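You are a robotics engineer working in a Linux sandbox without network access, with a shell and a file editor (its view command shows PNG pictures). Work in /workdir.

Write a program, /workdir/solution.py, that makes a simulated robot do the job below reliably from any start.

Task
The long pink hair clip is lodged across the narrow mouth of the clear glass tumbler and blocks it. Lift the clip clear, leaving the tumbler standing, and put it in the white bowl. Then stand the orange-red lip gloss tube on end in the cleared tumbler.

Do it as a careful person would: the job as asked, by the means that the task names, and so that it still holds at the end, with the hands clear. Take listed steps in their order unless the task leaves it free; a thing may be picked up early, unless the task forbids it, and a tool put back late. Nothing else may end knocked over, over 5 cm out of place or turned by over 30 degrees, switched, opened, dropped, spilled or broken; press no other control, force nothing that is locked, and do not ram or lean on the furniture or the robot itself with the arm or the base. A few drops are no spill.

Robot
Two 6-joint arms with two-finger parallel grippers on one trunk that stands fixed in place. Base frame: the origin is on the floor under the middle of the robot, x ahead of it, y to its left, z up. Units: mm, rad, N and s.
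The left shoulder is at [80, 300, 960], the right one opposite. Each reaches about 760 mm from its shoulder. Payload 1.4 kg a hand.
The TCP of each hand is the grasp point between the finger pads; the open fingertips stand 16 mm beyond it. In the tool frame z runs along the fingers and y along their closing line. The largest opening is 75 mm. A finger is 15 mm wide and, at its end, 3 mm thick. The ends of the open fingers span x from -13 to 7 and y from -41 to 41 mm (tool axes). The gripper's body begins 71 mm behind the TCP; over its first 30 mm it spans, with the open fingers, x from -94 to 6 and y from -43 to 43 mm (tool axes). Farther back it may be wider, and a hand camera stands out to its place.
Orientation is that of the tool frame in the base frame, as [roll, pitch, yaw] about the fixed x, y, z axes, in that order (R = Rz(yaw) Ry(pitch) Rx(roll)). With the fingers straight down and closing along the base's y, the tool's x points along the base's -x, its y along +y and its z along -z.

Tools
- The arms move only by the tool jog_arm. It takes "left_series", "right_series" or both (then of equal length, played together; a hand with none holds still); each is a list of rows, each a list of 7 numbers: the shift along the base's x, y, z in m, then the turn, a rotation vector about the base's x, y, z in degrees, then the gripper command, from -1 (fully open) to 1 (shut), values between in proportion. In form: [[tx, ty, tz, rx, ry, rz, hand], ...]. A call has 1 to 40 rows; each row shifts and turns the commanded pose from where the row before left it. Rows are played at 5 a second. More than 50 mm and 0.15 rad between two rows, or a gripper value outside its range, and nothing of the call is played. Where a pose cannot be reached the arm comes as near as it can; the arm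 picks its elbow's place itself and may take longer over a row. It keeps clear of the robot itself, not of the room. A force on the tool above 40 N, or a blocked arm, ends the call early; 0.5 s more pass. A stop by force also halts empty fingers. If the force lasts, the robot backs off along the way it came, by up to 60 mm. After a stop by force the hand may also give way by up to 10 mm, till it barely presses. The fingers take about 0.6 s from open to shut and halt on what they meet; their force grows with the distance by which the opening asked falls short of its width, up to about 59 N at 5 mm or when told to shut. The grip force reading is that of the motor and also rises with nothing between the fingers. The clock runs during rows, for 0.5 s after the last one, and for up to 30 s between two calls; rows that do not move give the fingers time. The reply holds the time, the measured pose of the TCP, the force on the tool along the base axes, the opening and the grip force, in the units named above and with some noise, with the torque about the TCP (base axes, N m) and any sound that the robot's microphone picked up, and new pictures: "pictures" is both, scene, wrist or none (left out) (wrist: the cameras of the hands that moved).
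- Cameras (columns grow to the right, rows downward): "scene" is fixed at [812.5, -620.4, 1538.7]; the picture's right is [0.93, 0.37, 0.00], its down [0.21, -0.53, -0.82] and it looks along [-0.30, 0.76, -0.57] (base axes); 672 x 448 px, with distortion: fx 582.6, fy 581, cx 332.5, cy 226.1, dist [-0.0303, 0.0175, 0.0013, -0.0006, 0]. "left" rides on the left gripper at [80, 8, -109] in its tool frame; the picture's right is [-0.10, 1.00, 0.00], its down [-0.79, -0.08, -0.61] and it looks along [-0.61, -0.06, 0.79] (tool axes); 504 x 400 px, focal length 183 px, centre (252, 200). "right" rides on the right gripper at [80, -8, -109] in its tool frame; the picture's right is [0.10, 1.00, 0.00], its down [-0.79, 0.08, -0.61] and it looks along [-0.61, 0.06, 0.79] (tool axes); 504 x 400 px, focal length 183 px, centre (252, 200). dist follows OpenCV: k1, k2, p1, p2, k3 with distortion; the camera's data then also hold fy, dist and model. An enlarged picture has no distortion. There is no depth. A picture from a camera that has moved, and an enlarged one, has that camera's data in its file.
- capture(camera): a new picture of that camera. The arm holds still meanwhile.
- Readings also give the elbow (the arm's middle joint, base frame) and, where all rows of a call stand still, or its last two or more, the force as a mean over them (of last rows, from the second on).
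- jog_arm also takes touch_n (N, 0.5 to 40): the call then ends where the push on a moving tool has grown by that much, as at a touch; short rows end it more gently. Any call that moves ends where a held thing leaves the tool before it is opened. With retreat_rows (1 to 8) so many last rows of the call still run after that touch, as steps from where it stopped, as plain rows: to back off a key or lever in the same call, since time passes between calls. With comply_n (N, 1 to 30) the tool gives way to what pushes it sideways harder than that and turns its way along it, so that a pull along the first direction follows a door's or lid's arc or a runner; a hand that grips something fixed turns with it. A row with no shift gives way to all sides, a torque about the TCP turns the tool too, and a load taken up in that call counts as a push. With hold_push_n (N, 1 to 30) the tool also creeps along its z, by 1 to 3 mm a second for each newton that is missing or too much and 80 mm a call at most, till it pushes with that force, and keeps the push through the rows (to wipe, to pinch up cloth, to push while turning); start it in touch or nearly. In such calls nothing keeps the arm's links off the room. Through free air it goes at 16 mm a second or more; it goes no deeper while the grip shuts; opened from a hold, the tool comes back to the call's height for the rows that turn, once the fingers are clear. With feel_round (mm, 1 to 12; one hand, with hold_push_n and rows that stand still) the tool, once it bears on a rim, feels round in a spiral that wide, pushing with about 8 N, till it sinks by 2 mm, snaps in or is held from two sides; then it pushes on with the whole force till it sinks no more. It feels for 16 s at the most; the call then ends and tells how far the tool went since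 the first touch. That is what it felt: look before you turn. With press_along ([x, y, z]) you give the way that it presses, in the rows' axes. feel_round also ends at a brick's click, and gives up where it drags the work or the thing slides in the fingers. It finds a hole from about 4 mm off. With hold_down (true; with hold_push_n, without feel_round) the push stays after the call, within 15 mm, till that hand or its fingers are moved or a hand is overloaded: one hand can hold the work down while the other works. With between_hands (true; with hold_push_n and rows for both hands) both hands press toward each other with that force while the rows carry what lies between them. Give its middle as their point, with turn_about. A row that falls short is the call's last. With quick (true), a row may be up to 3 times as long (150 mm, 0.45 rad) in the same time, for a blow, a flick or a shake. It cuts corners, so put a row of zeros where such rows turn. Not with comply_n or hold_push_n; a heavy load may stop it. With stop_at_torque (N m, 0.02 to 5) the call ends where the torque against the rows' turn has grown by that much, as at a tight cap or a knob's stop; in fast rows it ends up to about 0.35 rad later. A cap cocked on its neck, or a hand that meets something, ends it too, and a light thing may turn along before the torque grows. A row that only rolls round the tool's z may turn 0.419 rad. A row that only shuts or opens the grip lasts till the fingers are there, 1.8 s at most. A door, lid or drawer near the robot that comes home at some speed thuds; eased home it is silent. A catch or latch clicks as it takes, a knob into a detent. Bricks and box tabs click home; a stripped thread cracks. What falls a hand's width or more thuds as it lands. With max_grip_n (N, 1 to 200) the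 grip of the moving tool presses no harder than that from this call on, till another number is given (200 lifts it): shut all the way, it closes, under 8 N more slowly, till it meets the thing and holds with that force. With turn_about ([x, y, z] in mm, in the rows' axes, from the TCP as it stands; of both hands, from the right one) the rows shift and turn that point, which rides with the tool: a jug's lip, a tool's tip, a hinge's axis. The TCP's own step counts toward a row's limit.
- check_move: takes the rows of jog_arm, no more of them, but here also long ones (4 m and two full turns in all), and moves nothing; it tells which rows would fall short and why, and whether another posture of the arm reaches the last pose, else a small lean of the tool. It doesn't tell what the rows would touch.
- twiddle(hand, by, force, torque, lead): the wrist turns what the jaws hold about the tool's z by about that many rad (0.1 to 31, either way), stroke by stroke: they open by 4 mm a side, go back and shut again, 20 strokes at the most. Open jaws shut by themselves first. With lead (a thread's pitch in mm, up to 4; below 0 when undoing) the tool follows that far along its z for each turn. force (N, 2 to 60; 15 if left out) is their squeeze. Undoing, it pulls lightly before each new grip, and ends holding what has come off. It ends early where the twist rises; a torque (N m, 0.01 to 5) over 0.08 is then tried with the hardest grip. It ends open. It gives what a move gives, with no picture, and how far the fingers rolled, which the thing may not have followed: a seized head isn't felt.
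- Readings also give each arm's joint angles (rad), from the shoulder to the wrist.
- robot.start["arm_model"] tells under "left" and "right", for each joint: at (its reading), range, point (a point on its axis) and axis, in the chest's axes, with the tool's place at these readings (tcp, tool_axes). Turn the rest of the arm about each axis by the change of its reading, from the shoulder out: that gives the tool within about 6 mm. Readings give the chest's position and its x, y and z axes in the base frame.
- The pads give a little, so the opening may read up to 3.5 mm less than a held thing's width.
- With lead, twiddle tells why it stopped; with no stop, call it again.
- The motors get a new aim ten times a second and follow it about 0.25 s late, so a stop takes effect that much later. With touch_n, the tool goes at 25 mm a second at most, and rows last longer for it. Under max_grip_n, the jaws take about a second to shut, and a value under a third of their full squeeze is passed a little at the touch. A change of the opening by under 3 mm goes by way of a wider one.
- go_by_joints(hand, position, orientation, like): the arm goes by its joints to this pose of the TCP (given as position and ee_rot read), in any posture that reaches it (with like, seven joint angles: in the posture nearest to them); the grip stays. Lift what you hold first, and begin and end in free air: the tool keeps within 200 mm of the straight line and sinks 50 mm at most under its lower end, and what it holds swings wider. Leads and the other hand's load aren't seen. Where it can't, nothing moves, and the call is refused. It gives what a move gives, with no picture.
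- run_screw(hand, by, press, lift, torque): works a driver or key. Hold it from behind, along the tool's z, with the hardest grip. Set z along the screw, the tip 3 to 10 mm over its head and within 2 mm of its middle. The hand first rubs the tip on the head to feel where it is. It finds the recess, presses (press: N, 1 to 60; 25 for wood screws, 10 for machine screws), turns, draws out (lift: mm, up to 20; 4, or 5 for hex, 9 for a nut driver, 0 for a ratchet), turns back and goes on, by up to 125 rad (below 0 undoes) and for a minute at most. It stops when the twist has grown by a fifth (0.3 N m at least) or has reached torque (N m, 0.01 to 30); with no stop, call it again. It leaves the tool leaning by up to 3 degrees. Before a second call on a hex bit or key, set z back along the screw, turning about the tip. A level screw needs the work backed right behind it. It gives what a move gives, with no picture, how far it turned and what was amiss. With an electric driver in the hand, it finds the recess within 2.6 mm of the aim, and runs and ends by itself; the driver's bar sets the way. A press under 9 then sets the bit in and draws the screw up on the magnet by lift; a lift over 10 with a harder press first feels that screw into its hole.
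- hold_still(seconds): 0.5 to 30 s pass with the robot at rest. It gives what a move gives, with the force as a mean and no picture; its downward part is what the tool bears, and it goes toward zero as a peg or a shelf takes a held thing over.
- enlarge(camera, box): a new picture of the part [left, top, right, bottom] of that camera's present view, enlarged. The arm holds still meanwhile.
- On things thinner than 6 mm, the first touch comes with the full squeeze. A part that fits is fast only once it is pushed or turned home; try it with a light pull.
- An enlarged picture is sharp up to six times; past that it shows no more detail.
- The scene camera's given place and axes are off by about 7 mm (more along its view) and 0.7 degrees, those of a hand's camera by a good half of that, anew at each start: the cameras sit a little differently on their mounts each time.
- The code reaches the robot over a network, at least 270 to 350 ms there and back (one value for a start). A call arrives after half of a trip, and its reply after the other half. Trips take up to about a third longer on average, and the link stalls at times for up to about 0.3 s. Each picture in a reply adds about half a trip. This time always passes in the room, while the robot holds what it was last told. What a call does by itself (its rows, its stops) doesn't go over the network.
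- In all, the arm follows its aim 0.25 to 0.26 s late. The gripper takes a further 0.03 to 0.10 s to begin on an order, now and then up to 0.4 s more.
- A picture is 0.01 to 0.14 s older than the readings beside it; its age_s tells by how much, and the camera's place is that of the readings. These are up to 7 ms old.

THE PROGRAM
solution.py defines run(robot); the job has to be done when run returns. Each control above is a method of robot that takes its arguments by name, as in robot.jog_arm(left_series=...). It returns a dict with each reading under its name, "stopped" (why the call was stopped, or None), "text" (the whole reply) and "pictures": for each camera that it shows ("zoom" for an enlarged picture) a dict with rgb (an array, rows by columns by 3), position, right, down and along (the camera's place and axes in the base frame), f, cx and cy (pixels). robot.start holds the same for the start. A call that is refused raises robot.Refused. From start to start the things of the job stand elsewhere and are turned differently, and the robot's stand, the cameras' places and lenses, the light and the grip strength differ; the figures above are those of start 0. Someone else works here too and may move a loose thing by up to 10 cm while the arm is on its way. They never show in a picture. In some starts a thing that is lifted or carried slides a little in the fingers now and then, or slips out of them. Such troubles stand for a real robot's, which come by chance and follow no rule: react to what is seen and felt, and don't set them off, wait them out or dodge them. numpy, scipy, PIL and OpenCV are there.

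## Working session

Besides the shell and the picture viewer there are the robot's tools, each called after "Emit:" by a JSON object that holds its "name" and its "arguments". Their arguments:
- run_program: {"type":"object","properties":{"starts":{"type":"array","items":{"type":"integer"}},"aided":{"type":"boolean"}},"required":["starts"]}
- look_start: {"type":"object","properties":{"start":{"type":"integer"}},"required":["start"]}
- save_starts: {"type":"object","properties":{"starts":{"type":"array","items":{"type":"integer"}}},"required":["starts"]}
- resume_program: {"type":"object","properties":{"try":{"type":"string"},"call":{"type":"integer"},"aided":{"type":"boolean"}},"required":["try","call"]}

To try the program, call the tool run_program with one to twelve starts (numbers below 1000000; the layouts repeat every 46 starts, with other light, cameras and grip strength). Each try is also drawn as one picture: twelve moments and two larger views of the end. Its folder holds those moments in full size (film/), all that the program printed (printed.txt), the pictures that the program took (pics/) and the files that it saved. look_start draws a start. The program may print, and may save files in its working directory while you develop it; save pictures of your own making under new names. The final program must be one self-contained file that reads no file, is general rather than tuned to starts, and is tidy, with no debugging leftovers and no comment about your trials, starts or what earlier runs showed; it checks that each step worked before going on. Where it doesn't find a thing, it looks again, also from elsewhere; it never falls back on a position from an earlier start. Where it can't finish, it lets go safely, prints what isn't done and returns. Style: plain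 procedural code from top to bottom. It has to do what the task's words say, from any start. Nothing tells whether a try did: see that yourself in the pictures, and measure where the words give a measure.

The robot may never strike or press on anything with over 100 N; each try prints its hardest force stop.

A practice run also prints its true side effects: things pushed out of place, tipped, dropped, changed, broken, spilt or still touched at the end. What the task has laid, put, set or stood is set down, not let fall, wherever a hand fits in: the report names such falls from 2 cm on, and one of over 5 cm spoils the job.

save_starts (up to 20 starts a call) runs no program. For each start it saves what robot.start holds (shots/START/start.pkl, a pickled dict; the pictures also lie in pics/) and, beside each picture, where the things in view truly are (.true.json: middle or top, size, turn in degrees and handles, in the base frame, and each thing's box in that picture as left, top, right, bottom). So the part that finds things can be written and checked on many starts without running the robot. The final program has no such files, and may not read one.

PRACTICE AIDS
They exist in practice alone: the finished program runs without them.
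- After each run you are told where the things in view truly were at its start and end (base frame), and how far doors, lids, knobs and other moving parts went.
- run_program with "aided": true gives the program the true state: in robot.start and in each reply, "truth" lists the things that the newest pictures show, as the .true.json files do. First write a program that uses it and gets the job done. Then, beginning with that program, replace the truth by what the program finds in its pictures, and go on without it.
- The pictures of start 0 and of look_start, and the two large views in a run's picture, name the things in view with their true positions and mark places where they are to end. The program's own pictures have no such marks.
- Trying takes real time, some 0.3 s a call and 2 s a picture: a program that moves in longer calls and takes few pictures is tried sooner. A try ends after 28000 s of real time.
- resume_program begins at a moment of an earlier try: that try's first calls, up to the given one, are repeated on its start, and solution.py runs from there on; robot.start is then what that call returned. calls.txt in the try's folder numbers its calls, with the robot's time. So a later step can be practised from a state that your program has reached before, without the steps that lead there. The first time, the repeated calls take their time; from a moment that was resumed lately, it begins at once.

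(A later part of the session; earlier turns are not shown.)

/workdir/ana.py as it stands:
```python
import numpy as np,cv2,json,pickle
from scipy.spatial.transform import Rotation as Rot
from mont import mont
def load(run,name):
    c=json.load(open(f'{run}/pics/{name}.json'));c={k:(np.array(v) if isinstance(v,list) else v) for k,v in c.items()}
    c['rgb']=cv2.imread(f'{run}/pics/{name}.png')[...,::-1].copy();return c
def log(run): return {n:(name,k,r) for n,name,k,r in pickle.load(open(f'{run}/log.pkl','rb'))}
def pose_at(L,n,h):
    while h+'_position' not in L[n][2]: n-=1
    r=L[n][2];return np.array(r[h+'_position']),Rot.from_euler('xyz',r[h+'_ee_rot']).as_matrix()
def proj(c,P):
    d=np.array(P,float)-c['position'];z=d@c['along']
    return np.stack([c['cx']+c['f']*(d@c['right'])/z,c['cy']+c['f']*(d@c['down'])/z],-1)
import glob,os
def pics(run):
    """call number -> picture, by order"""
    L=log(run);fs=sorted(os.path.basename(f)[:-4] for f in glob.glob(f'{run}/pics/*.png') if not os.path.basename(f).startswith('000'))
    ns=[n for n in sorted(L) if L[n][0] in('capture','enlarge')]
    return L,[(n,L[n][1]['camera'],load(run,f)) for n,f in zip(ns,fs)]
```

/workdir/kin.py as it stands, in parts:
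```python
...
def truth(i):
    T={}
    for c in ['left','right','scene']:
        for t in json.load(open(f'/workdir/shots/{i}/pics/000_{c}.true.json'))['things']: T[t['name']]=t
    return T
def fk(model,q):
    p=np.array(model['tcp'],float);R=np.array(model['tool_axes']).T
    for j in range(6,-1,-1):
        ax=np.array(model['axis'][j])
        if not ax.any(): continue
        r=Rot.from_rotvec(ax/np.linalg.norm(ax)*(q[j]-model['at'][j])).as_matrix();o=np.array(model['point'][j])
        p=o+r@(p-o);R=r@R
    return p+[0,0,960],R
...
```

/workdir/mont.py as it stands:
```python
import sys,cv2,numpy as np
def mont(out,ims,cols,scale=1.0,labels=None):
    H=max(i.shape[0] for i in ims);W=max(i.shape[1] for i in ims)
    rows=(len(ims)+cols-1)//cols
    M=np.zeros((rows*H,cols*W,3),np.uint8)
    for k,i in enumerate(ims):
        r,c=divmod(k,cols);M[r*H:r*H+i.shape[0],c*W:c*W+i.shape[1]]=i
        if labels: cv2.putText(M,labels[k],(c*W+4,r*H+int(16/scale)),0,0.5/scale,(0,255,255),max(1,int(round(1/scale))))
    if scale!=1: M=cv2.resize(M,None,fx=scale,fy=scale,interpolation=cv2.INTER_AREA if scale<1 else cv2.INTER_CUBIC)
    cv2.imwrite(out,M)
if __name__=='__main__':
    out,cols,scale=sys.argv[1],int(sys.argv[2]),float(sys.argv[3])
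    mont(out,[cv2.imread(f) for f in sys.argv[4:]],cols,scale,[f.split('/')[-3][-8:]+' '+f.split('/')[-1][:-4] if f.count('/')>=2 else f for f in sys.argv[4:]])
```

Emit:
{"name": "run_program", "arguments": {"starts": [6,3,17,35], "aided": true}}

```text
start 6: the program ran to its end; ended at 220 s after 109 calls; force stops 0; side effects: hair clip is still touched; picture: runs/005_start6/film.png
truly, at the start (base frame, mm): banana hair clip middle [509.0, 270.0, 922.0], turned 162.0 degrees; mixing dish middle [559.0, 151.0, 843.0], turned -166.0 degrees; lip gloss tube middle [690.0, -70.0, 850.0], turned -180.0 degrees; tumbler middle [511.0, 275.0, 866.0], turned 162.0 degrees; banana hair clip clasp middle [506.0, 274.0, 932.0], turned to -0.0 degrees (shut 0.0, open 100.0); fitness watch middle [655.0, -225.0, 829.0], turned -120.0 degrees; charging puck middle [653.0, -228.0, 823.0], turned 180.0 degrees; shallow vanity drawer middle [654.0, -294.0, 687.0], slid to 0.0 (shut 0.0, open 330.0); watch cord middle [741.0, -284.0, 877.0]; soap bar middle [745.0, -426.0, 834.0], turned -72.0 degrees; lip gloss tube cap middle [690.0, -70.0, 890.0], turned -180.0 degrees; blush case lid middle [776.0, -285.0, 868.0], turned to -0.0 degrees (shut 0.0, open 110.0); blush case middle [776.0, -285.0, 853.0], turned -80.0 degrees; balm tin lid middle [778.0, -284.0, 838.0], turned -120.0 degrees; balm tin middle [778.0, -284.0, 830.0], turned -120.0 degrees; dark hair ribbon middle [237.0, 655.0, 1053.0], its own corners [[216.0, 639.0, 927.0], [251.0, 641.0, 925.0], [254.0, 682.0, 938.0], [221.0, 668.0, 935.0]], 12% lying open
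truly, at the end (base frame, mm): banana hair clip middle [463.0, 75.0, 1070.0], turned 107.0 degrees; mixing dish middle [559.0, 151.0, 843.0], turned -166.0 degrees; lip gloss tube middle [690.0, -70.0, 850.0], turned -180.0 degrees; tumbler middle [511.0, 275.0, 866.0], turned 162.0 degrees; banana hair clip clasp middle [457.0, 84.0, 1074.0], turned to -0.0 degrees (shut 0.0, open 100.0); fitness watch middle [655.0, -225.0, 829.0], turned -120.0 degrees; lip gloss tube cap middle [690.0, -70.0, 890.0], turned -180.0 degrees; watch cord middle [741.0, -284.0, 877.0]; blush case lid middle [776.0, -285.0, 868.0], turned to -0.0 degrees (shut 0.0, open 110.0); blush case middle [776.0, -285.0, 853.0], turned -80.0 degrees; soap bar middle [745.0, -426.0, 834.0], turned -72.0 degrees; shallow vanity drawer middle [654.0, -294.0, 687.0], slid to 0.0 (shut 0.0, open 330.0); balm tin lid middle [778.0, -284.0, 838.0], turned -120.0 degrees; balm tin middle [778.0, -284.0, 830.0], turned -120.0 degrees
truly, parts that move: banana hair clip clasp turns from 0 (shut) to 100 (open) degrees: -0 at the start, -0 to -0 on the way, -0 at the end; shallow vanity drawer slides from 0 (shut) to 330 (open) mm: 0 at the start, 0 to 0 on the way, 0 at the end; blush case lid turns from 0 (shut) to 110 (open) degrees: -0 at the start, -0 to -0 on the way, -0 at the end; end vanity drawer slides from 0 (shut) to 330 (open) mm: 0 at the start, 0 to 0 on the way, 0 at the end
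27 move [ 0.5 -0.9  0.9] [ 0.  -0.1 -0.2] [10.8, -1.8, 2.4] None
28 move [ 1.  -0.1  0.5] [ 0.  -0.2 -0.1] [-1.6, -0.8, -2.6] None
20.8 21.0
20.8

start 3: the program ran to its end; ended at 208 s after 109 calls; force stops 0; side effects: hair clip is still touched; hair clip lid is still touched; picture: runs/005_start3/film.png
truly, at the start (base frame, mm): banana hair clip middle [546.0, 222.0, 922.0], turned -115.0 degrees; mixing dish middle [692.0, 150.0, 843.0], turned -9.0 degrees; lip gloss tube middle [690.0, -70.0, 850.0], turned -180.0 degrees; tumbler middle [541.0, 224.0, 866.0], turned -115.0 degrees; banana hair clip clasp middle [541.0, 219.0, 932.0], turned to -0.0 degrees (shut 0.0, open 100.0); fitness watch middle [655.0, -225.0, 829.0], turned -120.0 degrees; charging puck middle [653.0, -228.0, 823.0], turned 180.0 degrees; shallow vanity drawer middle [654.0, -294.0, 687.0], slid to 0.0 (shut 0.0, open 330.0); end vanity drawer middle [653.0, 342.0, 687.0], slid to 0.0 (shut 0.0, open 330.0); watch cord middle [741.0, -284.0, 877.0]; lip gloss tube cap middle [690.0, -70.0, 890.0], turned -180.0 degrees; blush case lid middle [776.0, -285.0, 868.0], turned to -0.0 degrees (shut 0.0, open 110.0); blush case middle [776.0, -285.0, 853.0], turned -80.0 degrees; balm tin lid middle [778.0, -284.0, 838.0], turned -120.0 degrees; balm tin middle [778.0, -284.0, 830.0], turned -120.0 degrees; dark hair ribbon middle [237.0, 655.0, 1053.0], its own corners [[216.0, 639.0, 927.0], [251.0, 641.0, 925.0], [254.0, 682.0, 938.0], [221.0, 668.0, 935.0]], 12% lying open
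truly, at the end (base frame, mm): banana hair clip middle [463.0, 81.0, 1063.0], turned -68.0 degrees; mixing dish middle [692.0, 150.0, 843.0], turned -9.0 degrees; lip gloss tube middle [690.0, -70.0, 850.0], turned -180.0 degrees; tumbler middle [541.0, 224.0, 866.0], turned -115.0 degrees; banana hair clip clasp middle [455.0, 80.0, 1072.0], turned to -0.0 degrees (shut 0.0, open 100.0); fitness watch middle [655.0, -225.0, 829.0], turned -120.0 degrees; lip gloss tube cap middle [690.0, -70.0, 890.0], turned -180.0 degrees; watch cord middle [741.0, -284.0, 877.0]; blush case lid middle [776.0, -285.0, 868.0], turned to -0.0 degrees (shut 0.0, open 110.0); blush case middle [776.0, -285.0, 853.0], turned -80.0 degrees; soap bar middle [745.0, -426.0, 834.0], turned -72.0 degrees; shallow vanity drawer middle [654.0, -294.0, 687.0], slid to 0.0 (shut 0.0, open 330.0); balm tin lid middle [778.0, -284.0, 838.0], turned -120.0 degrees; balm tin middle [778.0, -284.0, 830.0], turned -120.0 degrees
truly, parts that move: banana hair clip clasp turns from 0 (shut) to 100 (open) degrees: -0 at the start, -0 to -0 on the way, -0 at the end; shallow vanity drawer slides from 0 (shut) to 330 (open) mm: 0 at the start, 0 to 0 on the way, 0 at the end; end vanity drawer slides from 0 (shut) to 330 (open) mm: 0 at the start, 0 to 0 on the way, 0 at the end; blush case lid turns from 0 (shut) to 110 (open) degrees: -0 at the start, -0 to -0 on the way, -0 at the end
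27 move [ 0.1 -0.2  1. ] [-0.1 -0.2  0.2] [7.9, -1.5, 1.4] None
28 move [-0.8 -0.4  0.3] [ 0.1  0.3 -0.1] [5.7, -1.1, 0.8] None
21.1 22.2
21.1

start 17: the program ran to its end; ended at 217 s after 109 calls; force stops 0; side effects: hair clip is still touched; picture: runs/005_start17/film.png
truly, at the start (base frame, mm): banana hair clip middle [515.0, 206.0, 922.0], turned -121.0 degrees; mixing dish middle [732.0, 204.0, 843.0], turned -16.0 degrees; lip gloss tube middle [690.0, -20.0, 850.0], turned -180.0 degrees; tumbler middle [511.0, 209.0, 866.0], turned -121.0 degrees; banana hair clip clasp middle [511.0, 204.0, 932.0], turned to -0.0 degrees (shut 0.0, open 100.0); fitness watch middle [655.0, -175.0, 829.0], turned -120.0 degrees; charging puck middle [653.0, -178.0, 823.0], turned 180.0 degrees; shallow vanity drawer middle [654.0, -244.0, 687.0], slid to 0.0 (shut 0.0, open 330.0); end vanity drawer middle [653.0, 392.0, 687.0], slid to 0.0 (shut 0.0, open 330.0); watch cord middle [741.0, -234.0, 877.0]; soap bar middle [745.0, -376.0, 834.0], turned -72.0 degrees; blush case lid middle [776.0, -235.0, 868.0], turned to -0.0 degrees (shut 0.0, open 110.0); blush case middle [776.0, -235.0, 853.0], turned -80.0 degrees; balm tin lid middle [778.0, -234.0, 838.0], turned -120.0 degrees; balm tin middle [778.0, -234.0, 830.0], turned -120.0 degrees; lip gloss tube cap middle [690.0, -20.0, 890.0], turned -180.0 degrees
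truly, at the end (base frame, mm): banana hair clip middle [460.0, 74.0, 1069.0], turned -81.0 degrees; mixing dish middle [732.0, 204.0, 843.0], turned -16.0 degrees; lip gloss tube middle [690.0, -20.0, 850.0], turned -180.0 degrees; tumbler middle [511.0, 209.0, 866.0], turned -121.0 degrees; banana hair clip clasp middle [450.0, 73.0, 1075.0], turned to -0.0 degrees (shut 0.0, open 100.0); lip gloss tube cap middle [690.0, -20.0, 890.0], turned -180.0 degrees; fitness watch middle [655.0, -175.0, 829.0], turned -120.0 degrees; watch cord middle [741.0, -234.0, 877.0]; soap bar middle [745.0, -376.0, 834.0], turned -72.0 degrees; blush case lid middle [776.0, -235.0, 868.0], turned to -0.0 degrees (shut 0.0, open 110.0); blush case middle [776.0, -235.0, 853.0], turned -80.0 degrees; shallow vanity drawer middle [654.0, -244.0, 687.0], slid to 0.0 (shut 0.0, open 330.0); balm tin lid middle [778.0, -234.0, 838.0], turned -120.0 degrees; balm tin middle [778.0, -234.0, 830.0], turned -120.0 degrees
truly, parts that move: banana hair clip clasp turns from 0 (shut) to 100 (open) degrees: -0 at the start, -0 to 0.1 on the way, -0 at the end; shallow vanity drawer slides from 0 (shut) to 330 (open) mm: 0 at the start, 0 to 0 on the way, 0 at the end; end vanity drawer slides from 0 (shut) to 330 (open) mm: 0 at the start, 0 to 0 on the way, 0 at the end; blush case lid turns from 0 (shut) to 110 (open) degrees: -0 at the start, -0 to -0 on the way, -0 at the end
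27 move [ 0.6 -0.4 -1.7] [ 0.2  0.4 -0. ] [6.8, -1.1, 1.3] None
28 move [ 0.4 -0.1 -1.4] [ 0.2  0.4 -0. ] [-0.1, 0.6, -0.4] None
21.0 21.7
20.4

start 35: the program ran to its end; ended at 210 s after 109 calls; force stops 0; side effects: hair clip is still touched; hair clip lid is still touched; picture: runs/005_start35/film.png
truly, at the start (base frame, mm): banana hair clip middle [651.0, 212.0, 922.0], turned 63.0 degrees; mixing dish middle [550.0, 46.0, 843.0], turned -108.0 degrees; lip gloss tube middle [690.0, -70.0, 850.0], turned -180.0 degrees; tumbler middle [655.0, 210.0, 866.0], turned 63.0 degrees; fitness watch middle [655.0, -225.0, 829.0], turned -120.0 degrees; charging puck middle [653.0, -228.0, 823.0], turned 180.0 degrees; banana hair clip clasp middle [655.0, 215.0, 932.0], turned to -0.0 degrees (shut 0.0, open 100.0); shallow vanity drawer middle [654.0, -294.0, 687.0], slid to 0.0 (shut 0.0, open 330.0); end vanity drawer middle [653.0, 342.0, 687.0], slid to 0.0 (shut 0.0, open 330.0); watch cord middle [741.0, -284.0, 877.0]; lip gloss tube cap middle [690.0, -70.0, 890.0], turned -180.0 degrees; soap bar middle [745.0, -426.0, 834.0], turned -72.0 degrees; blush case lid middle [776.0, -285.0, 868.0], turned to -0.0 degrees (shut 0.0, open 110.0); blush case middle [776.0, -285.0, 853.0], turned -80.0 degrees; balm tin lid middle [778.0, -284.0, 838.0], turned -120.0 degrees; balm tin middle [778.0, -284.0, 830.0], turned -120.0 degrees
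truly, at the end (base frame, mm): banana hair clip middle [462.0, 87.0, 1072.0], turned 107.0 degrees; mixing dish middle [550.0, 46.0, 843.0], turned -108.0 degrees; lip gloss tube middle [690.0, -70.0, 850.0], turned -180.0 degrees; tumbler middle [654.0, 209.0, 866.0], turned 62.0 degrees; banana hair clip clasp middle [459.0, 97.0, 1076.0], turned to -0.0 degrees (shut 0.0, open 100.0); fitness watch middle [655.0, -225.0, 829.0], turned -120.0 degrees; lip gloss tube cap middle [690.0, -70.0, 890.0], turned -180.0 degrees; watch cord middle [741.0, -284.0, 877.0]; blush case lid middle [776.0, -285.0, 868.0], turned to -0.0 degrees (shut 0.0, open 110.0); blush case middle [776.0, -285.0, 853.0], turned -80.0 degrees; soap bar middle [745.0, -426.0, 834.0], turned -72.0 degrees; shallow vanity drawer middle [654.0, -294.0, 687.0], slid to 0.0 (shut 0.0, open 330.0); balm tin lid middle [778.0, -284.0, 838.0], turned -120.0 degrees; balm tin middle [778.0, -284.0, 830.0], turned -120.0 degrees
truly, parts that move: banana hair clip clasp turns from 0 (shut) to 100 (open) degrees: -0 at the start, -0 to -0 on the way, -0 at the end; shallow vanity drawer slides from 0 (shut) to 330 (open) mm: 0 at the start, 0 to 0 on the way, 0 at the end; end vanity drawer slides from 0 (shut) to 330 (open) mm: 0 at the start, 0 to 0 on the way, 0 at the end; blush case lid turns from 0 (shut) to 110 (open) degrees: -0 at the start, -0 to -0 on the way, -0 at the end
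27 move [-0.3  0.3 -0.2] [-0.   0.2  0.2] [9.5, -0.2, 1.5] None
28 move [-0.1  0.2  0.3] [-0.   0.2  0. ] [0.6, 0.3, -1.4] None
20.9 23.6
21.1
```

```bash
cd /workdir && cat > errfit.py <<'E'
from ana import *
from kin import fk
from scipy.optimize import least_squares
np.set_printoptions(suppress=True,linewidth=200,precision=2)
def clip_pts(T):
    c=T['banana hair clip clasp']
    return np.array([T['banana hair clip']['centre'],c['centre'],c['handles'][0],c['pivot'],np.array(T['banana hair clip']['centre'])+100*np.array(c['axis'])])
def kabsch(A,B):
    a,b=A.mean(0),B.mean(0);R=Rot.align_vectors(B-b,A-a)[0].as_matrix();return b-R@a,R
if __name__=='__main__':
  from kin import truth
  loc=[];off=[]
  for i in range(40):
    T=truth(i)
    if 'banana hair clip clasp' not in T: continue
    R=Rot.from_euler('z',T['banana hair clip']['yaw'],degrees=True).as_matrix();c=np.array(T['banana hair clip']['centre'])
    loc.append((clip_pts(T)-np.r_[c[:2],912])@R);off.append((np.array(T['tumbler']['centre'])-c)@R)
  loc=np.mean(loc,0);print(loc,np.mean(off,0),np.std(off,0))
  for s in (6,3,17,35):
    L=log(f'runs/005_start{s}');m=L[0][2]['arm_model']['left'];D=[];prev=None
    for n in sorted(L):
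        if L[n][0]=='hold_still':
            r=L[n][2];T={t['name']:t for t in r['truth']};q=np.array(r['left_joint angles'])
            if prev is not None: D.append((q,np.sign(q-prev),*kabsch(loc,clip_pts(T)),*pose_at(L,n,'left')))
            prev=q
    def grav(q):
        g=np.zeros(7)
        for j in range(7):
            f=lambda q:(lambda p,R:(p+R@[-44,0,-120])[2])(*fk(m,q))
            e=np.eye(7)[j]*1e-4;g[j]=-(f(q+e)-f(q))/1e-4/500
        return g
    G=[grav(d[0]) for d in D]
    print('start',s,'fk-vs-read',np.abs([fk(m,d[0])[0]-d[4] for d in D]).max(0))
    J=[0,1,3,4,5,6]
    for name,use in(('rigid',[]),('offs',[0]),('offs+grav',[0,2]),('offs+lash',[0,1]),('all',[0,1,2])):
        def res(x):
            out=[];P=np.zeros((3,7))
            for k,u in enumerate(use):P[u,J]=np.radians(x[6+6*k:12+6*k])
            for (q,sg,p,R,_,_),g in zip(D,G):
                p0,R0=fk(m,q+P[0]+P[1]*sg+P[2]*g)
                out.append(np.r_[p0+R0@x[:3]-p,Rot.from_matrix(R0@Rot.from_rotvec(x[3:6]).as_matrix()@Rg@R.T).as_rotvec(degrees=True)])
            return np.r_[np.ravel(out),x[6:]*0.05]
        Rg=D[0][5].T@D[0][3]
        o=least_squares(res,np.zeros(6+6*len(use)));r=o.fun[:len(D)*6].reshape(-1,6)
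        print('  %-10s rms'%name,r.std(0),'par',o.x[6:])
E
python3 errfit.py
```

```text
[[  0.     0.    10.  ]
 [  4.6   -2.63  20.  ]
 [  0.04 -44.06   8.  ]
 [ -0.01  44.03   6.  ]
 [-99.96  -0.24  10.  ]] [  0.02  -5.04 -56.  ] [0.31 0.26 0.  ]
start 6 fk-vs-read [0.47 0.84 1.09]
  rigid      rms [1.32 2.17 1.41 0.55 0.35 0.42] par []
  offs       rms [0.63 1.46 0.77 0.34 0.29 0.24] par [-0.26  0.25  0.07  0.57 -0.5   0.02]
  offs+grav  rms [0.58 1.48 0.63 0.35 0.28 0.24] par [-0.26  0.11 -1.2   0.85 -0.46 -0.03  0.   -0.05  2.14 -1.7   7.31  0.01]
  offs+lash  rms [0.66 0.49 0.66 0.3  0.28 0.19] par [-0.39  0.31 -0.09  0.69 -0.74  0.01 -0.17 -0.03  0.03 -0.04 -0.1  -0.05]
  all        rms [0.58 0.47 0.58 0.34 0.27 0.2 ] par [-0.39 -0.2  -0.86  0.65 -0.69  0.01 -0.17 -0.04  0.   -0.02 -0.06 -0.03  0.    0.23  1.62 -0.37  9.78  0.04]
start 3 fk-vs-read [0.68 0.73 0.75]
  rigid      rms [3.21 5.28 4.25 1.39 0.93 1.14] par []
  offs       rms [1.04 3.3  2.42 0.47 0.42 0.37] par [-0.25  1.82 -1.43  2.56  0.28  0.  ]
  offs+grav  rms [1.02 3.42 0.84 0.46 0.44 0.28] par [-0.25  3.07 -7.29  3.82  0.32  0.01  0.   -1.52  8.25 -3.58 13.77 -0.06]
  offs+lash  rms [1.05 1.94 1.63 0.41 0.43 0.37] par [-0.51  2.14 -2.25  3.28 -0.18  0.01 -0.33 -0.03  0.22 -0.15 -0.26 -0.14]
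  all        rms [1.04 1.95 0.93 0.49 0.46 0.34] par [-0.49  2.73 -6.36  3.75 -0.12  0.   -0.33 -0.    0.07 -0.09 -0.23 -0.07 -0.   -1.12  6.61 -2.56 12.34 -0.1 ]
start 17 fk-vs-read [0.32 0.65 0.8 ]
  rigid      rms [1.97 2.55 2.54 2.27 1.69 1.9 ] par []
  offs       rms [0.97 1.67 1.18 2.26 1.78 1.78] par [-0.78  0.51 -0.1   0.7  -1.5   0.  ]
  offs+grav  rms [0.79 1.74 0.96 2.24 1.76 1.74] par [-0.78 -0.4  -1.84  0.56 -1.44  0.    0.    0.39  3.16  1.46 15.6  -0.01]
  offs+lash  rms [1.   0.77 0.98 2.26 1.81 1.78] par [-0.92  0.54 -0.34  0.92 -1.74 -0.02 -0.17  0.02  0.07 -0.1  -0.13 -0.1 ]
  all        rms [0.82 0.83 0.91 2.25 1.78 1.74] par [-0.91 -0.7  -1.36  0.41 -1.69 -0.01 -0.18 -0.02  0.03 -0.03 -0.1  -0.07  0.    0.69  2.39  2.55 16.1  -0.02]
start 35 fk-vs-read [0.47 0.95 1.01]
  rigid      rms [3.04 4.88 4.51 1.39 1.62 1.01] par []
  offs       rms [1.58 2.74 2.55 0.55 0.43 0.34] par [ 1.05  2.14 -1.94  2.65  2.97 -0.03]
  offs+grav  rms [1.56 2.87 0.7  0.5  0.51 0.26] par [ 1.06  3.57 -7.7   3.73  2.98  0.01 -0.   -1.72  7.83 -0.79 17.09 -0.01]
  offs+lash  rms [1.12 1.81 1.66 0.46 0.54 0.35] par [ 0.84  2.52 -2.83  3.42  2.53  0.02 -0.28 -0.02  0.27 -0.11 -0.22 -0.04]
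  all        rms [1.19 1.8  0.8  0.53 0.57 0.36] par [ 0.85  3.31 -6.68  3.64  2.56  0.01 -0.28  0.01  0.12 -0.04 -0.2   0.02  0.   -1.32  6.01  0.15 13.79 -0.01]
```

```bash
cd /workdir && python3 - <<'E'
from ana import *
L,P=pics('runs/005_start35')
ims=[c['rgb'][...,::-1] if cam=='scene' else c['rgb'][::-1,::-1,::-1] for n,cam,c in P]
ims=[i[24:424,84:588] if i.shape[1]>600 else i for i in ims]
mont('v/a.png',ims[:18],6,0.65,[str(p[0]) for p in P])
E
```

```text
(no output)
```

View /workdir/v/a.png

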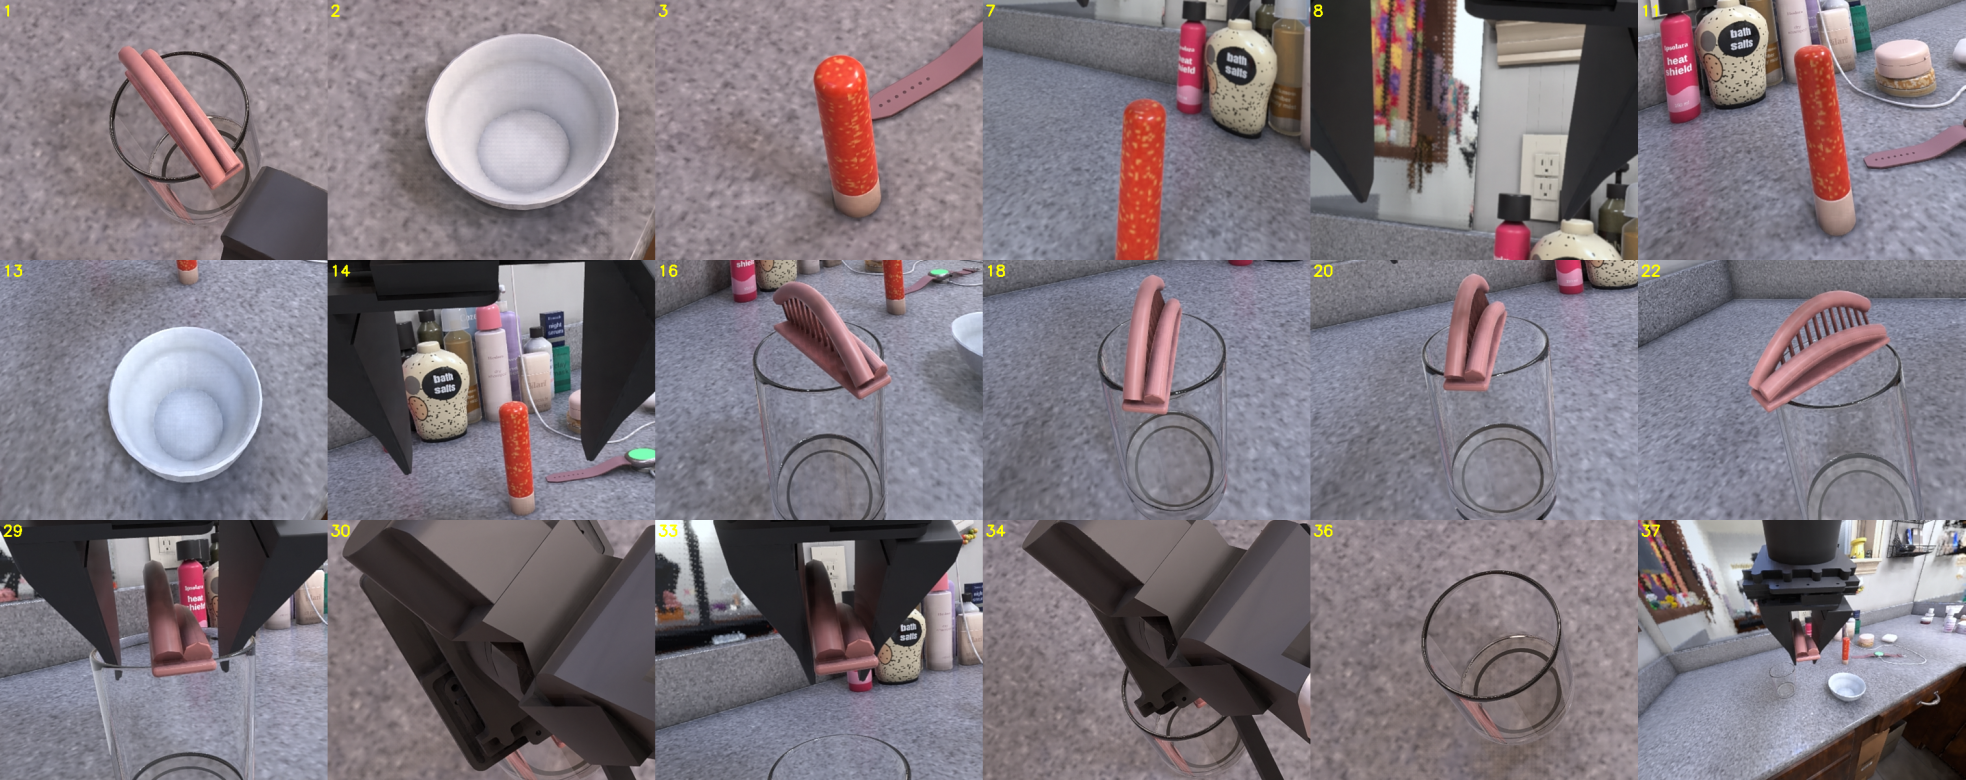

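```bash
cd /workdir && python3 - <<'E'
from ana import *
np.set_printoptions(suppress=True,linewidth=200,precision=2)
ims=[]
for i in range(12):
    d=pickle.load(open(f'shots/{i}/start.pkl','rb'))
    for h in ('left','right'):
        c=d['pictures'][h];R=Rot.from_euler('xyz',d[h+'_ee_rot']).as_matrix()
        if i<6: print(i,h,(c['position']-d[h+'_position'])@R,c['along']@R,c['right']@R,c['f'],c['cx'],c['cy'],c.get('dist'),d[h+'_position'],d[h+'_grip_width'])
        im=cv2.resize((255*(c['rgb'][...,::-1]/255.)**0.6).astype(np.uint8),None,fx=2,fy=2)
        for s in(-1,1):
            for P in ([7,s*37.5,16],[7,s*37.5,-63],[7,s*61,-63]):
                u=(proj(c,d[h+'_position']+R@P))*2;cv2.circle(im,tuple(int(a) for a in u),3,(0,0,255),-1)
        if h=='left':ims.append(im[320:660,180:830])
mont('v/a.png',ims[:9],3,0.9)
E
```

```text
0 left [  80.43    7.94 -109.26] [-0.61 -0.06  0.79] [-0.1  1.   0. ] 183.4 252.0 200.0 None [397.0, 301.3, 886.8] 75.3
0 right [  80.01   -7.38 -108.26] [-0.61  0.06  0.79] [0.1 1.  0. ] 183.4 252.0 200.0 None [397.7, -300.2, 885.7] 74.8
1 left [  80.5     7.97 -109.41] [-0.61 -0.06  0.79] [-0.1  1.  -0. ] 183.4 252.0 200.0 None [397.5, 297.5, 887.0] 75.1
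1 right [  79.49   -7.12 -108.5 ] [-0.61  0.06  0.79] [ 0.1  1.  -0. ] 183.4 252.0 200.0 None [398.7, -299.9, 885.8] 74.8
2 left [  80.27    7.61 -109.23] [-0.61 -0.06  0.79] [-0.1  1.  -0. ] 183.4 252.0 200.0 None [396.9, 300.3, 884.9] 74.9
2 right [  80.7    -7.56 -108.75] [-0.61  0.06  0.79] [0.1 1.  0. ] 183.4 252.0 200.0 None [397.2, -302.7, 884.1] 74.8
3 left [  79.9     8.18 -109.38] [-0.61 -0.06  0.79] [-0.1  1.   0. ] 183.4 252.0 200.0 None [398.9, 297.4, 886.0] 75.2
3 right [  79.34   -8.2  -108.75] [-0.61  0.06  0.79] [ 0.1  1.  -0. ] 183.4 252.0 200.0 None [398.3, -297.4, 884.5] 74.9
4 left [  80.4     7.89 -109.5 ] [-0.61 -0.06  0.79] [-0.1  1.  -0. ] 183.4 252.0 200.0 None [397.8, 299.4, 885.3] 75.0
4 right [  78.53   -6.96 -106.48] [-0.61  0.06  0.79] [0.1 1.  0. ] 183.4 252.0 200.0 None [398.0, -298.6, 884.4] 75.2
5 left [  80.57    8.05 -109.56] [-0.61 -0.06  0.79] [-0.1  1.   0. ] 183.4 252.0 200.0 None [397.8, 300.5, 886.3] 74.9
5 right [  79.7    -7.16 -108.5 ] [-0.61  0.06  0.79] [ 0.1  1.  -0. ] 183.4 252.0 200.0 None [398.6, -297.9, 884.7] 74.8
```

View /workdir/v/a.png

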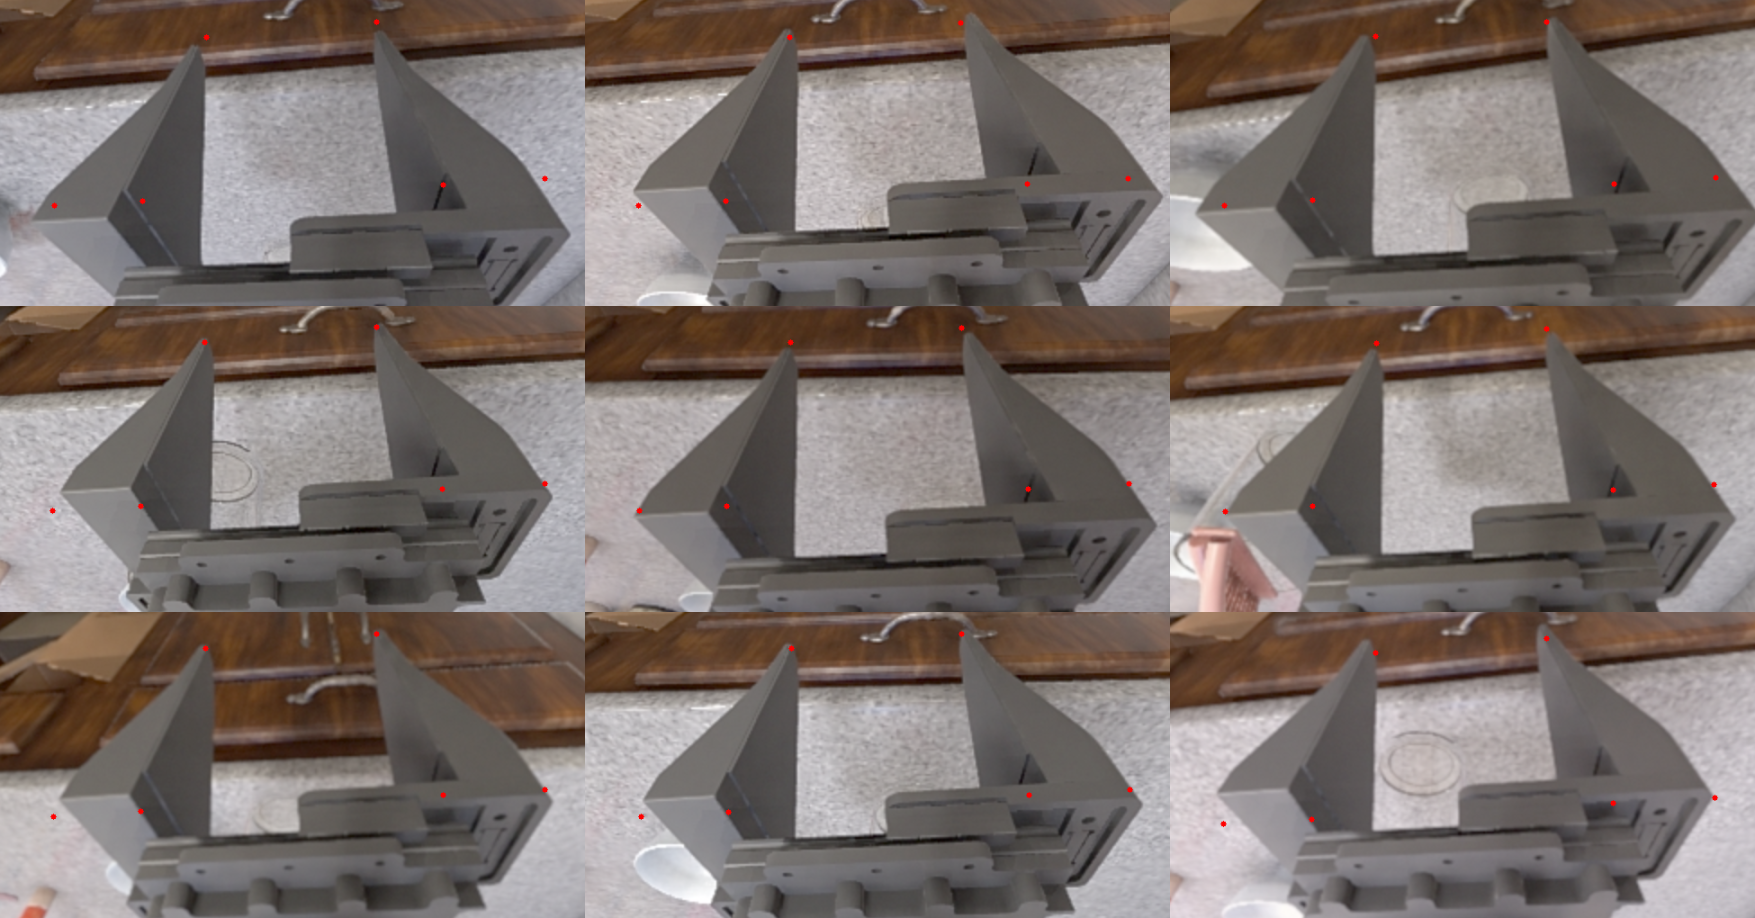

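```bash
cd /workdir && python3 - <<'E'
from ana import *
np.set_printoptions(suppress=True,linewidth=200,precision=2)
L,P=pics('runs/005_start3')
for n,cam,c in P:
    if cam!='scene' and n<20:
        p,R=pose_at(L,n,cam);print(n,cam,(c['position']-p)@R,np.round(c['along']@R*1000),np.round(c['right']@R*1000))
out={};inn={}
for i in range(40):
    d=pickle.load(open(f'shots/{i}/start.pkl','rb'))
    for h in ('left','right'):
        c=d['pictures'][h];R=Rot.from_euler('xyz',d[h+'_ee_rot']).as_matrix();p=c['position']-R@[80.2,8 if h=='left' else -8,-109.2]
        g=c['rgb'].astype(np.float32);g=np.dstack([g.mean(2),3*(g[...,0]-g[...,2])])
        def edge(Q,t):
            u=proj(c,p+Q@R.T).astype(np.float32)-0.5;v=cv2.remap(g,u[None,:,0],u[None,:,1],cv2.INTER_LINEAR)[0]
            dv=np.linalg.norm(v[8:]-v[:-8],axis=1);return t[dv.argmax()+4]
        for s in(-1,1):
            for z in (10,5,0,-5,-10,-20,-30,-40,-50):
                t=np.arange(-2,30,0.2);out.setdefault((s,z),[]).append(edge(np.c_[0*t+7,s*(37.5+t),0*t+z],t))
                t=np.arange(5,-70,-0.4);inn.setdefault((s,z),[]).append(edge(np.c_[t,s*(37.5+0*t),0*t+z],t))
for k in out: print(k,np.percentile(out[k],[25,50,75]),np.percentile(inn[k],[25,50,75]))
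# clip profile
ims=[]
for s,ns in ((6,(18,20)),(3,(16,22))):
  L,P=pics(f'runs/005_start{s}');T={t['name']:t for t in L[0][2]['truth']}['banana hair clip']
  R=Rot.from_euler('z',T['yaw'],degrees=True).as_matrix();o=np.r_[T['centre'][:2],912]
  for n,cam,c in P:
    if n in ns: ims.append(c['rgb'][::-1,::-1,::-1]);print((c['position']-o)@R)
mont('v/a.png',ims,4,1)
E
```

```text
7 right [  80.15   -8.14 -108.73] [-610.   58.  790.] [ 97. 995.   2.]
8 right [  80.15   -8.14 -108.73] [-611.   58.  790.] [ 97. 995.   2.]
11 left [  79.68    8.12 -109.17] [-609.  -60.  791.] [-97. 995.   1.]
13 left [  80.18    8.2  -109.4 ] [-609.  -60.  791.] [-98. 995.   1.]
14 left [  80.18    8.2  -109.4 ] [-609.  -60.  791.] [-98. 995.   1.]
16 left [  80.29    8.19 -109.43] [-610.  -58.  790.] [-97. 995.  -1.]
18 left [  79.8     8.2  -108.98] [-610.  -58.  791.] [-96. 995.  -1.]
(-1, 10) [1.5 3.4 6.2] [-45.9 -20.4 -13.4]
(-1, 5) [0.6 3.2 6. ] [-54.6 -28.8 -15.6]
(-1, 0) [1.95 4.7  7.4 ] [-52.  -32.8 -20.1]
(-1, -5) [2.6 5.4 7.9] [-51.6 -32.4 -22.9]
(-1, -10) [ 5.05  7.7  10.25] [-49.8 -35.6 -26.2]
(-1, -20) [ 7.4 10.8 13.6] [-58.9 -40.8 -33.3]
(-1, -30) [11.75 15.   17.85] [-50.  -43.6 -37.1]
(-1, -40) [15.75 19.2  22.05] [-58.3 -49.6 -43.2]
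(-1, -50) [19.2  22.2  24.65] [-56.7 -47.  -38.2]
(1, 10) [-0.2  2.8  5.6] [-26.8 -16.8 -10.3]
(1, 5) [0.15 3.2  5.3 ] [-37.  -22.2 -14.2]
(1, 0) [3.  5.3 6.8] [-35.7 -24.6 -15.3]
(1, -5) [4.15 6.4  7.8 ] [-39.5 -28.8 -18.4]
(1, -10) [5.15 7.4  9.  ] [-45.3 -32.2 -22.5]
(1, -20) [ 7.8 10.4 12.6] [-57.  -44.6 -30.6]
(1, -30) [10.95 14.6  16.6 ] [-55.4 -45.4 -39.3]
(1, -40) [15.55 18.8  20.8 ] [-61.9 -55.4 -40.4]
(1, -50) [18.9 21.9 24. ] [-57.9 -54.8 -45. ]
[101.69  15.17 177.1 ]
[169.18  36.89  92.9 ]
[ -79.91 -124.87  125.2 ]
[127.46 -83.56 134.6 ]
```

View /workdir/v/a.png

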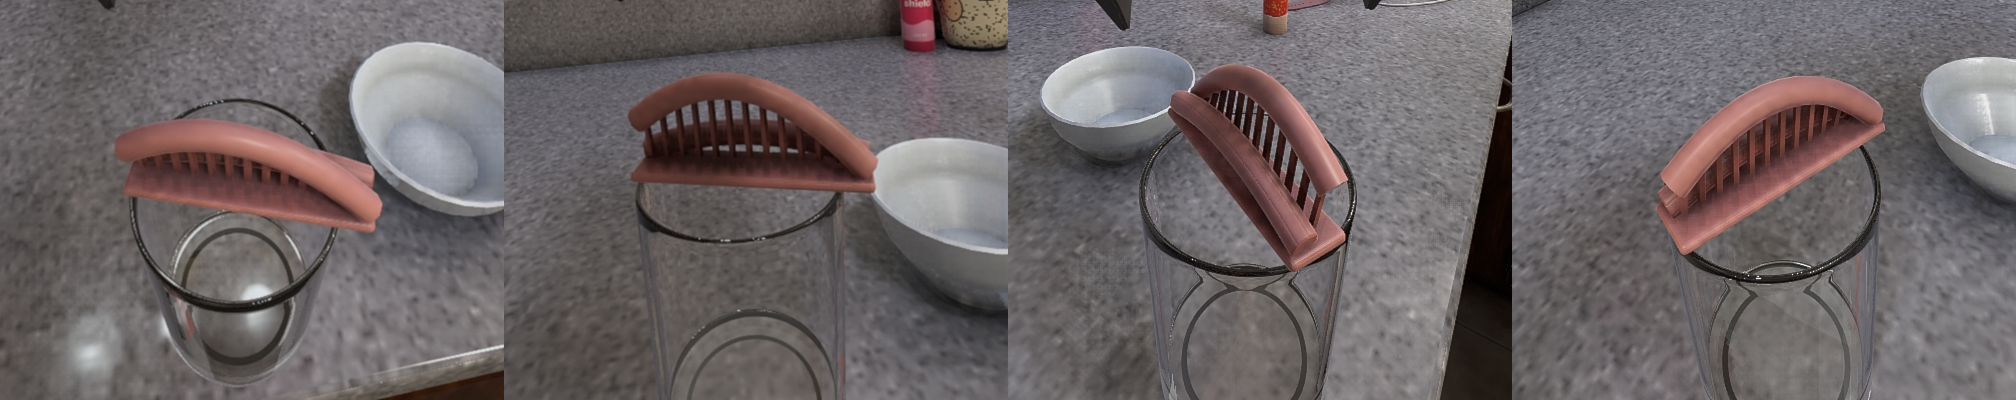

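```bash
cd /workdir && python3 - <<'E'
from ana import *
from kin import truth
np.set_printoptions(suppress=True,linewidth=200,precision=2)
def hsv(c):
    X,Y=np.meshgrid(np.arange(520,900,6),np.arange(-200,500,6));Q=np.c_[X.ravel(),Y.ravel(),0*X.ravel()+820]
    u=proj(c,Q).astype(int);H,W=c['rgb'].shape[:2];k=(u[:,0]>=0)&(u[:,0]<W)&(u[:,1]>=0)&(u[:,1]<H)&((Q-c['position'])@c['along']>10)
    im=cv2.GaussianBlur(c['rgb'].astype(np.float32),(0,0),0.8)
    v=im[u[k,1],u[k,0]];v=v[(np.ptp(v,axis=1)<0.25*v.max(1))&(v.max(1)>50)];g=np.median(v/v.mean(1,keepdims=True),0)*np.median(v.mean(1))
    o=cv2.cvtColor((im/g).astype(np.float32),cv2.COLOR_RGB2HSV);o[...,0]=(o[...,0]+180)%360-180
    return o,g
for s in (6,3,17,35):
  L,P=pics(f'runs/005_start{s}')
  for n,cam,c in P:
    if n in (1,3,7,11,16,20,22):
        o,g=hsv(c);m=((o[...,1]>(0.22 if n not in(3,7,11) else 0.5))&(abs(o[...,0])<35)).astype(np.uint8);m=cv2.erode(m,np.ones((5,5)))
        k,lab,st,_=cv2.connectedComponentsWithStats(m);v=o[lab==1+st[1:,4].argmax()]
        print(s,n,cam,'tube' if n in(3,7,11) else 'clip',g.round(),'H',np.percentile(v[:,0],[2,50,98]).round(),'S',np.percentile(v[:,1],[2,50,98]),'V',np.percentile(v[:,2],[2,50,98]),'bgS',np.percentile(o[...,1],[50,70]))
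E
```

```text
6 1 scene clip [130. 120. 116.] H [-6.  4. 11.] S [0.26 0.33 0.56] V [0.38 1.13 1.9 ] bgS [0.08 0.1 ]
6 3 scene tube [142. 130. 129.] H [ 6.  9. 20.] S [0.64 0.78 0.84] V [0.98 1.36 1.76] bgS [0.02 0.03]
6 7 right tube [110. 106. 111.] H [ 7.  9. 20.] S [0.67 0.83 0.87] V [1.33 1.54 1.72] bgS [0.06 0.12]
6 11 left tube [111. 103. 106.] H [ 5.  8. 20.] S [0.66 0.79 0.86] V [0.95 1.27 1.65] bgS [0.07 0.2 ]
6 16 left clip [114. 109. 113.] H [ 2.  9. 14.] S [0.33 0.42 0.63] V [0.31 0.86 1.59] bgS [0.05 0.09]
6 20 left clip [106. 101. 105.] H [ 4. 11. 15.] S [0.35 0.46 0.66] V [0.28 0.75 1.57] bgS [0.06 0.09]
6 22 left clip [107. 104. 107.] H [ 3.  9. 15.] S [0.32 0.41 0.57] V [0.45 1.26 1.91] bgS [0.04 0.08]
3 1 scene clip [113. 114. 119.] H [-9.  3. 13.] S [0.24 0.33 0.47] V [0.69 1.49 2.04] bgS [0.05 0.08]
3 3 scene tube [135. 140. 151.] H [ 5.  8. 18.] S [0.6  0.74 0.81] V [0.98 1.34 1.75] bgS [0.02 0.03]
3 7 right tube [149. 152. 164.] H [ 7.  9. 19.] S [0.65 0.81 0.85] V [1.3  1.53 1.67] bgS [0.07 0.13]
3 11 left tube [115. 110. 113.] H [ 5.  8. 20.] S [0.65 0.78 0.86] V [0.99 1.3  1.72] bgS [0.05 0.16]
3 16 left clip [126. 123. 127.] H [-0.  6. 13.] S [0.29 0.36 0.64] V [0.29 0.78 1.64] bgS [0.04 0.07]
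3 20 left clip [105. 102. 106.] H [ 3.  9. 14.] S [0.32 0.39 0.52] V [0.65 1.17 1.68] bgS [0.05 0.07]
3 22 left clip [115. 113. 119.] H [ 3.  9. 14.] S [0.33 0.4  0.58] V [0.46 1.17 1.74] bgS [0.05 0.08]
17 1 scene clip [106.  97.  95.] H [-2.  7. 13.] S [0.26 0.37 0.5 ] V [0.6  1.34 2.06] bgS [0.05 0.08]
17 3 scene tube [117. 108. 111.] H [ 6.  9. 20.] S [0.67 0.81 0.86] V [1.21 1.49 1.83] bgS [0.02 0.03]
17 7 right tube [126. 123. 130.] H [ 6.  9. 19.] S [0.66 0.82 0.87] V [1.27 1.51 1.72] bgS [0.1  0.15]
17 11 left tube [126. 110. 109.] H [ 5.  9. 21.] S [0.66 0.8  0.87] V [1.03 1.42 1.67] bgS [0.09 0.18]
17 16 left clip [132. 117. 117.] H [ 7. 15. 32.] S [0.41 0.88 0.97] V [0.04 0.13 0.32] bgS [0.04 0.18]
17 20 left clip [132. 117. 116.] H [ 4.  9. 14.] S [0.32 0.39 0.52] V [0.52 1.05 1.54] bgS [0.05 0.07]
17 22 left clip [137. 119. 108.] H [3. 6. 8.] S [0.29 0.38 0.56] V [0.39 1.04 1.54] bgS [0.02 0.04]
35 1 scene clip [146. 134. 141.] H [-6.  5. 12.] S [0.27 0.32 0.39] V [0.64 1.33 1.73] bgS [0.02 0.03]
35 3 scene tube [151. 138. 144.] H [ 4.  8. 19.] S [0.6  0.76 0.82] V [0.84 1.27 1.68] bgS [0.02 0.02]
35 7 right tube [125. 128. 142.] H [ 6.  9. 19.] S [0.66 0.8  0.84] V [1.37 1.57 1.71] bgS [0.05 0.09]
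35 11 left tube [129. 127. 140.] H [ 5.  8. 19.] S [0.63 0.76 0.83] V [0.99 1.24 1.67] bgS [0.04 0.13]
35 16 left clip [138. 139. 154.] H [ 1.  5. 11.] S [0.25 0.36 0.54] V [0.38 0.76 1.66] bgS [0.03 0.05]
35 20 left clip [139. 139. 155.] H [ 1.  8. 11.] S [0.31 0.36 0.51] V [0.44 1.17 1.62] bgS [0.04 0.05]
35 22 left clip [132. 133. 150.] H [ 3.  9. 12.] S [0.31 0.37 0.44] V [0.64 1.36 1.7 ] bgS [0.04 0.06]
```

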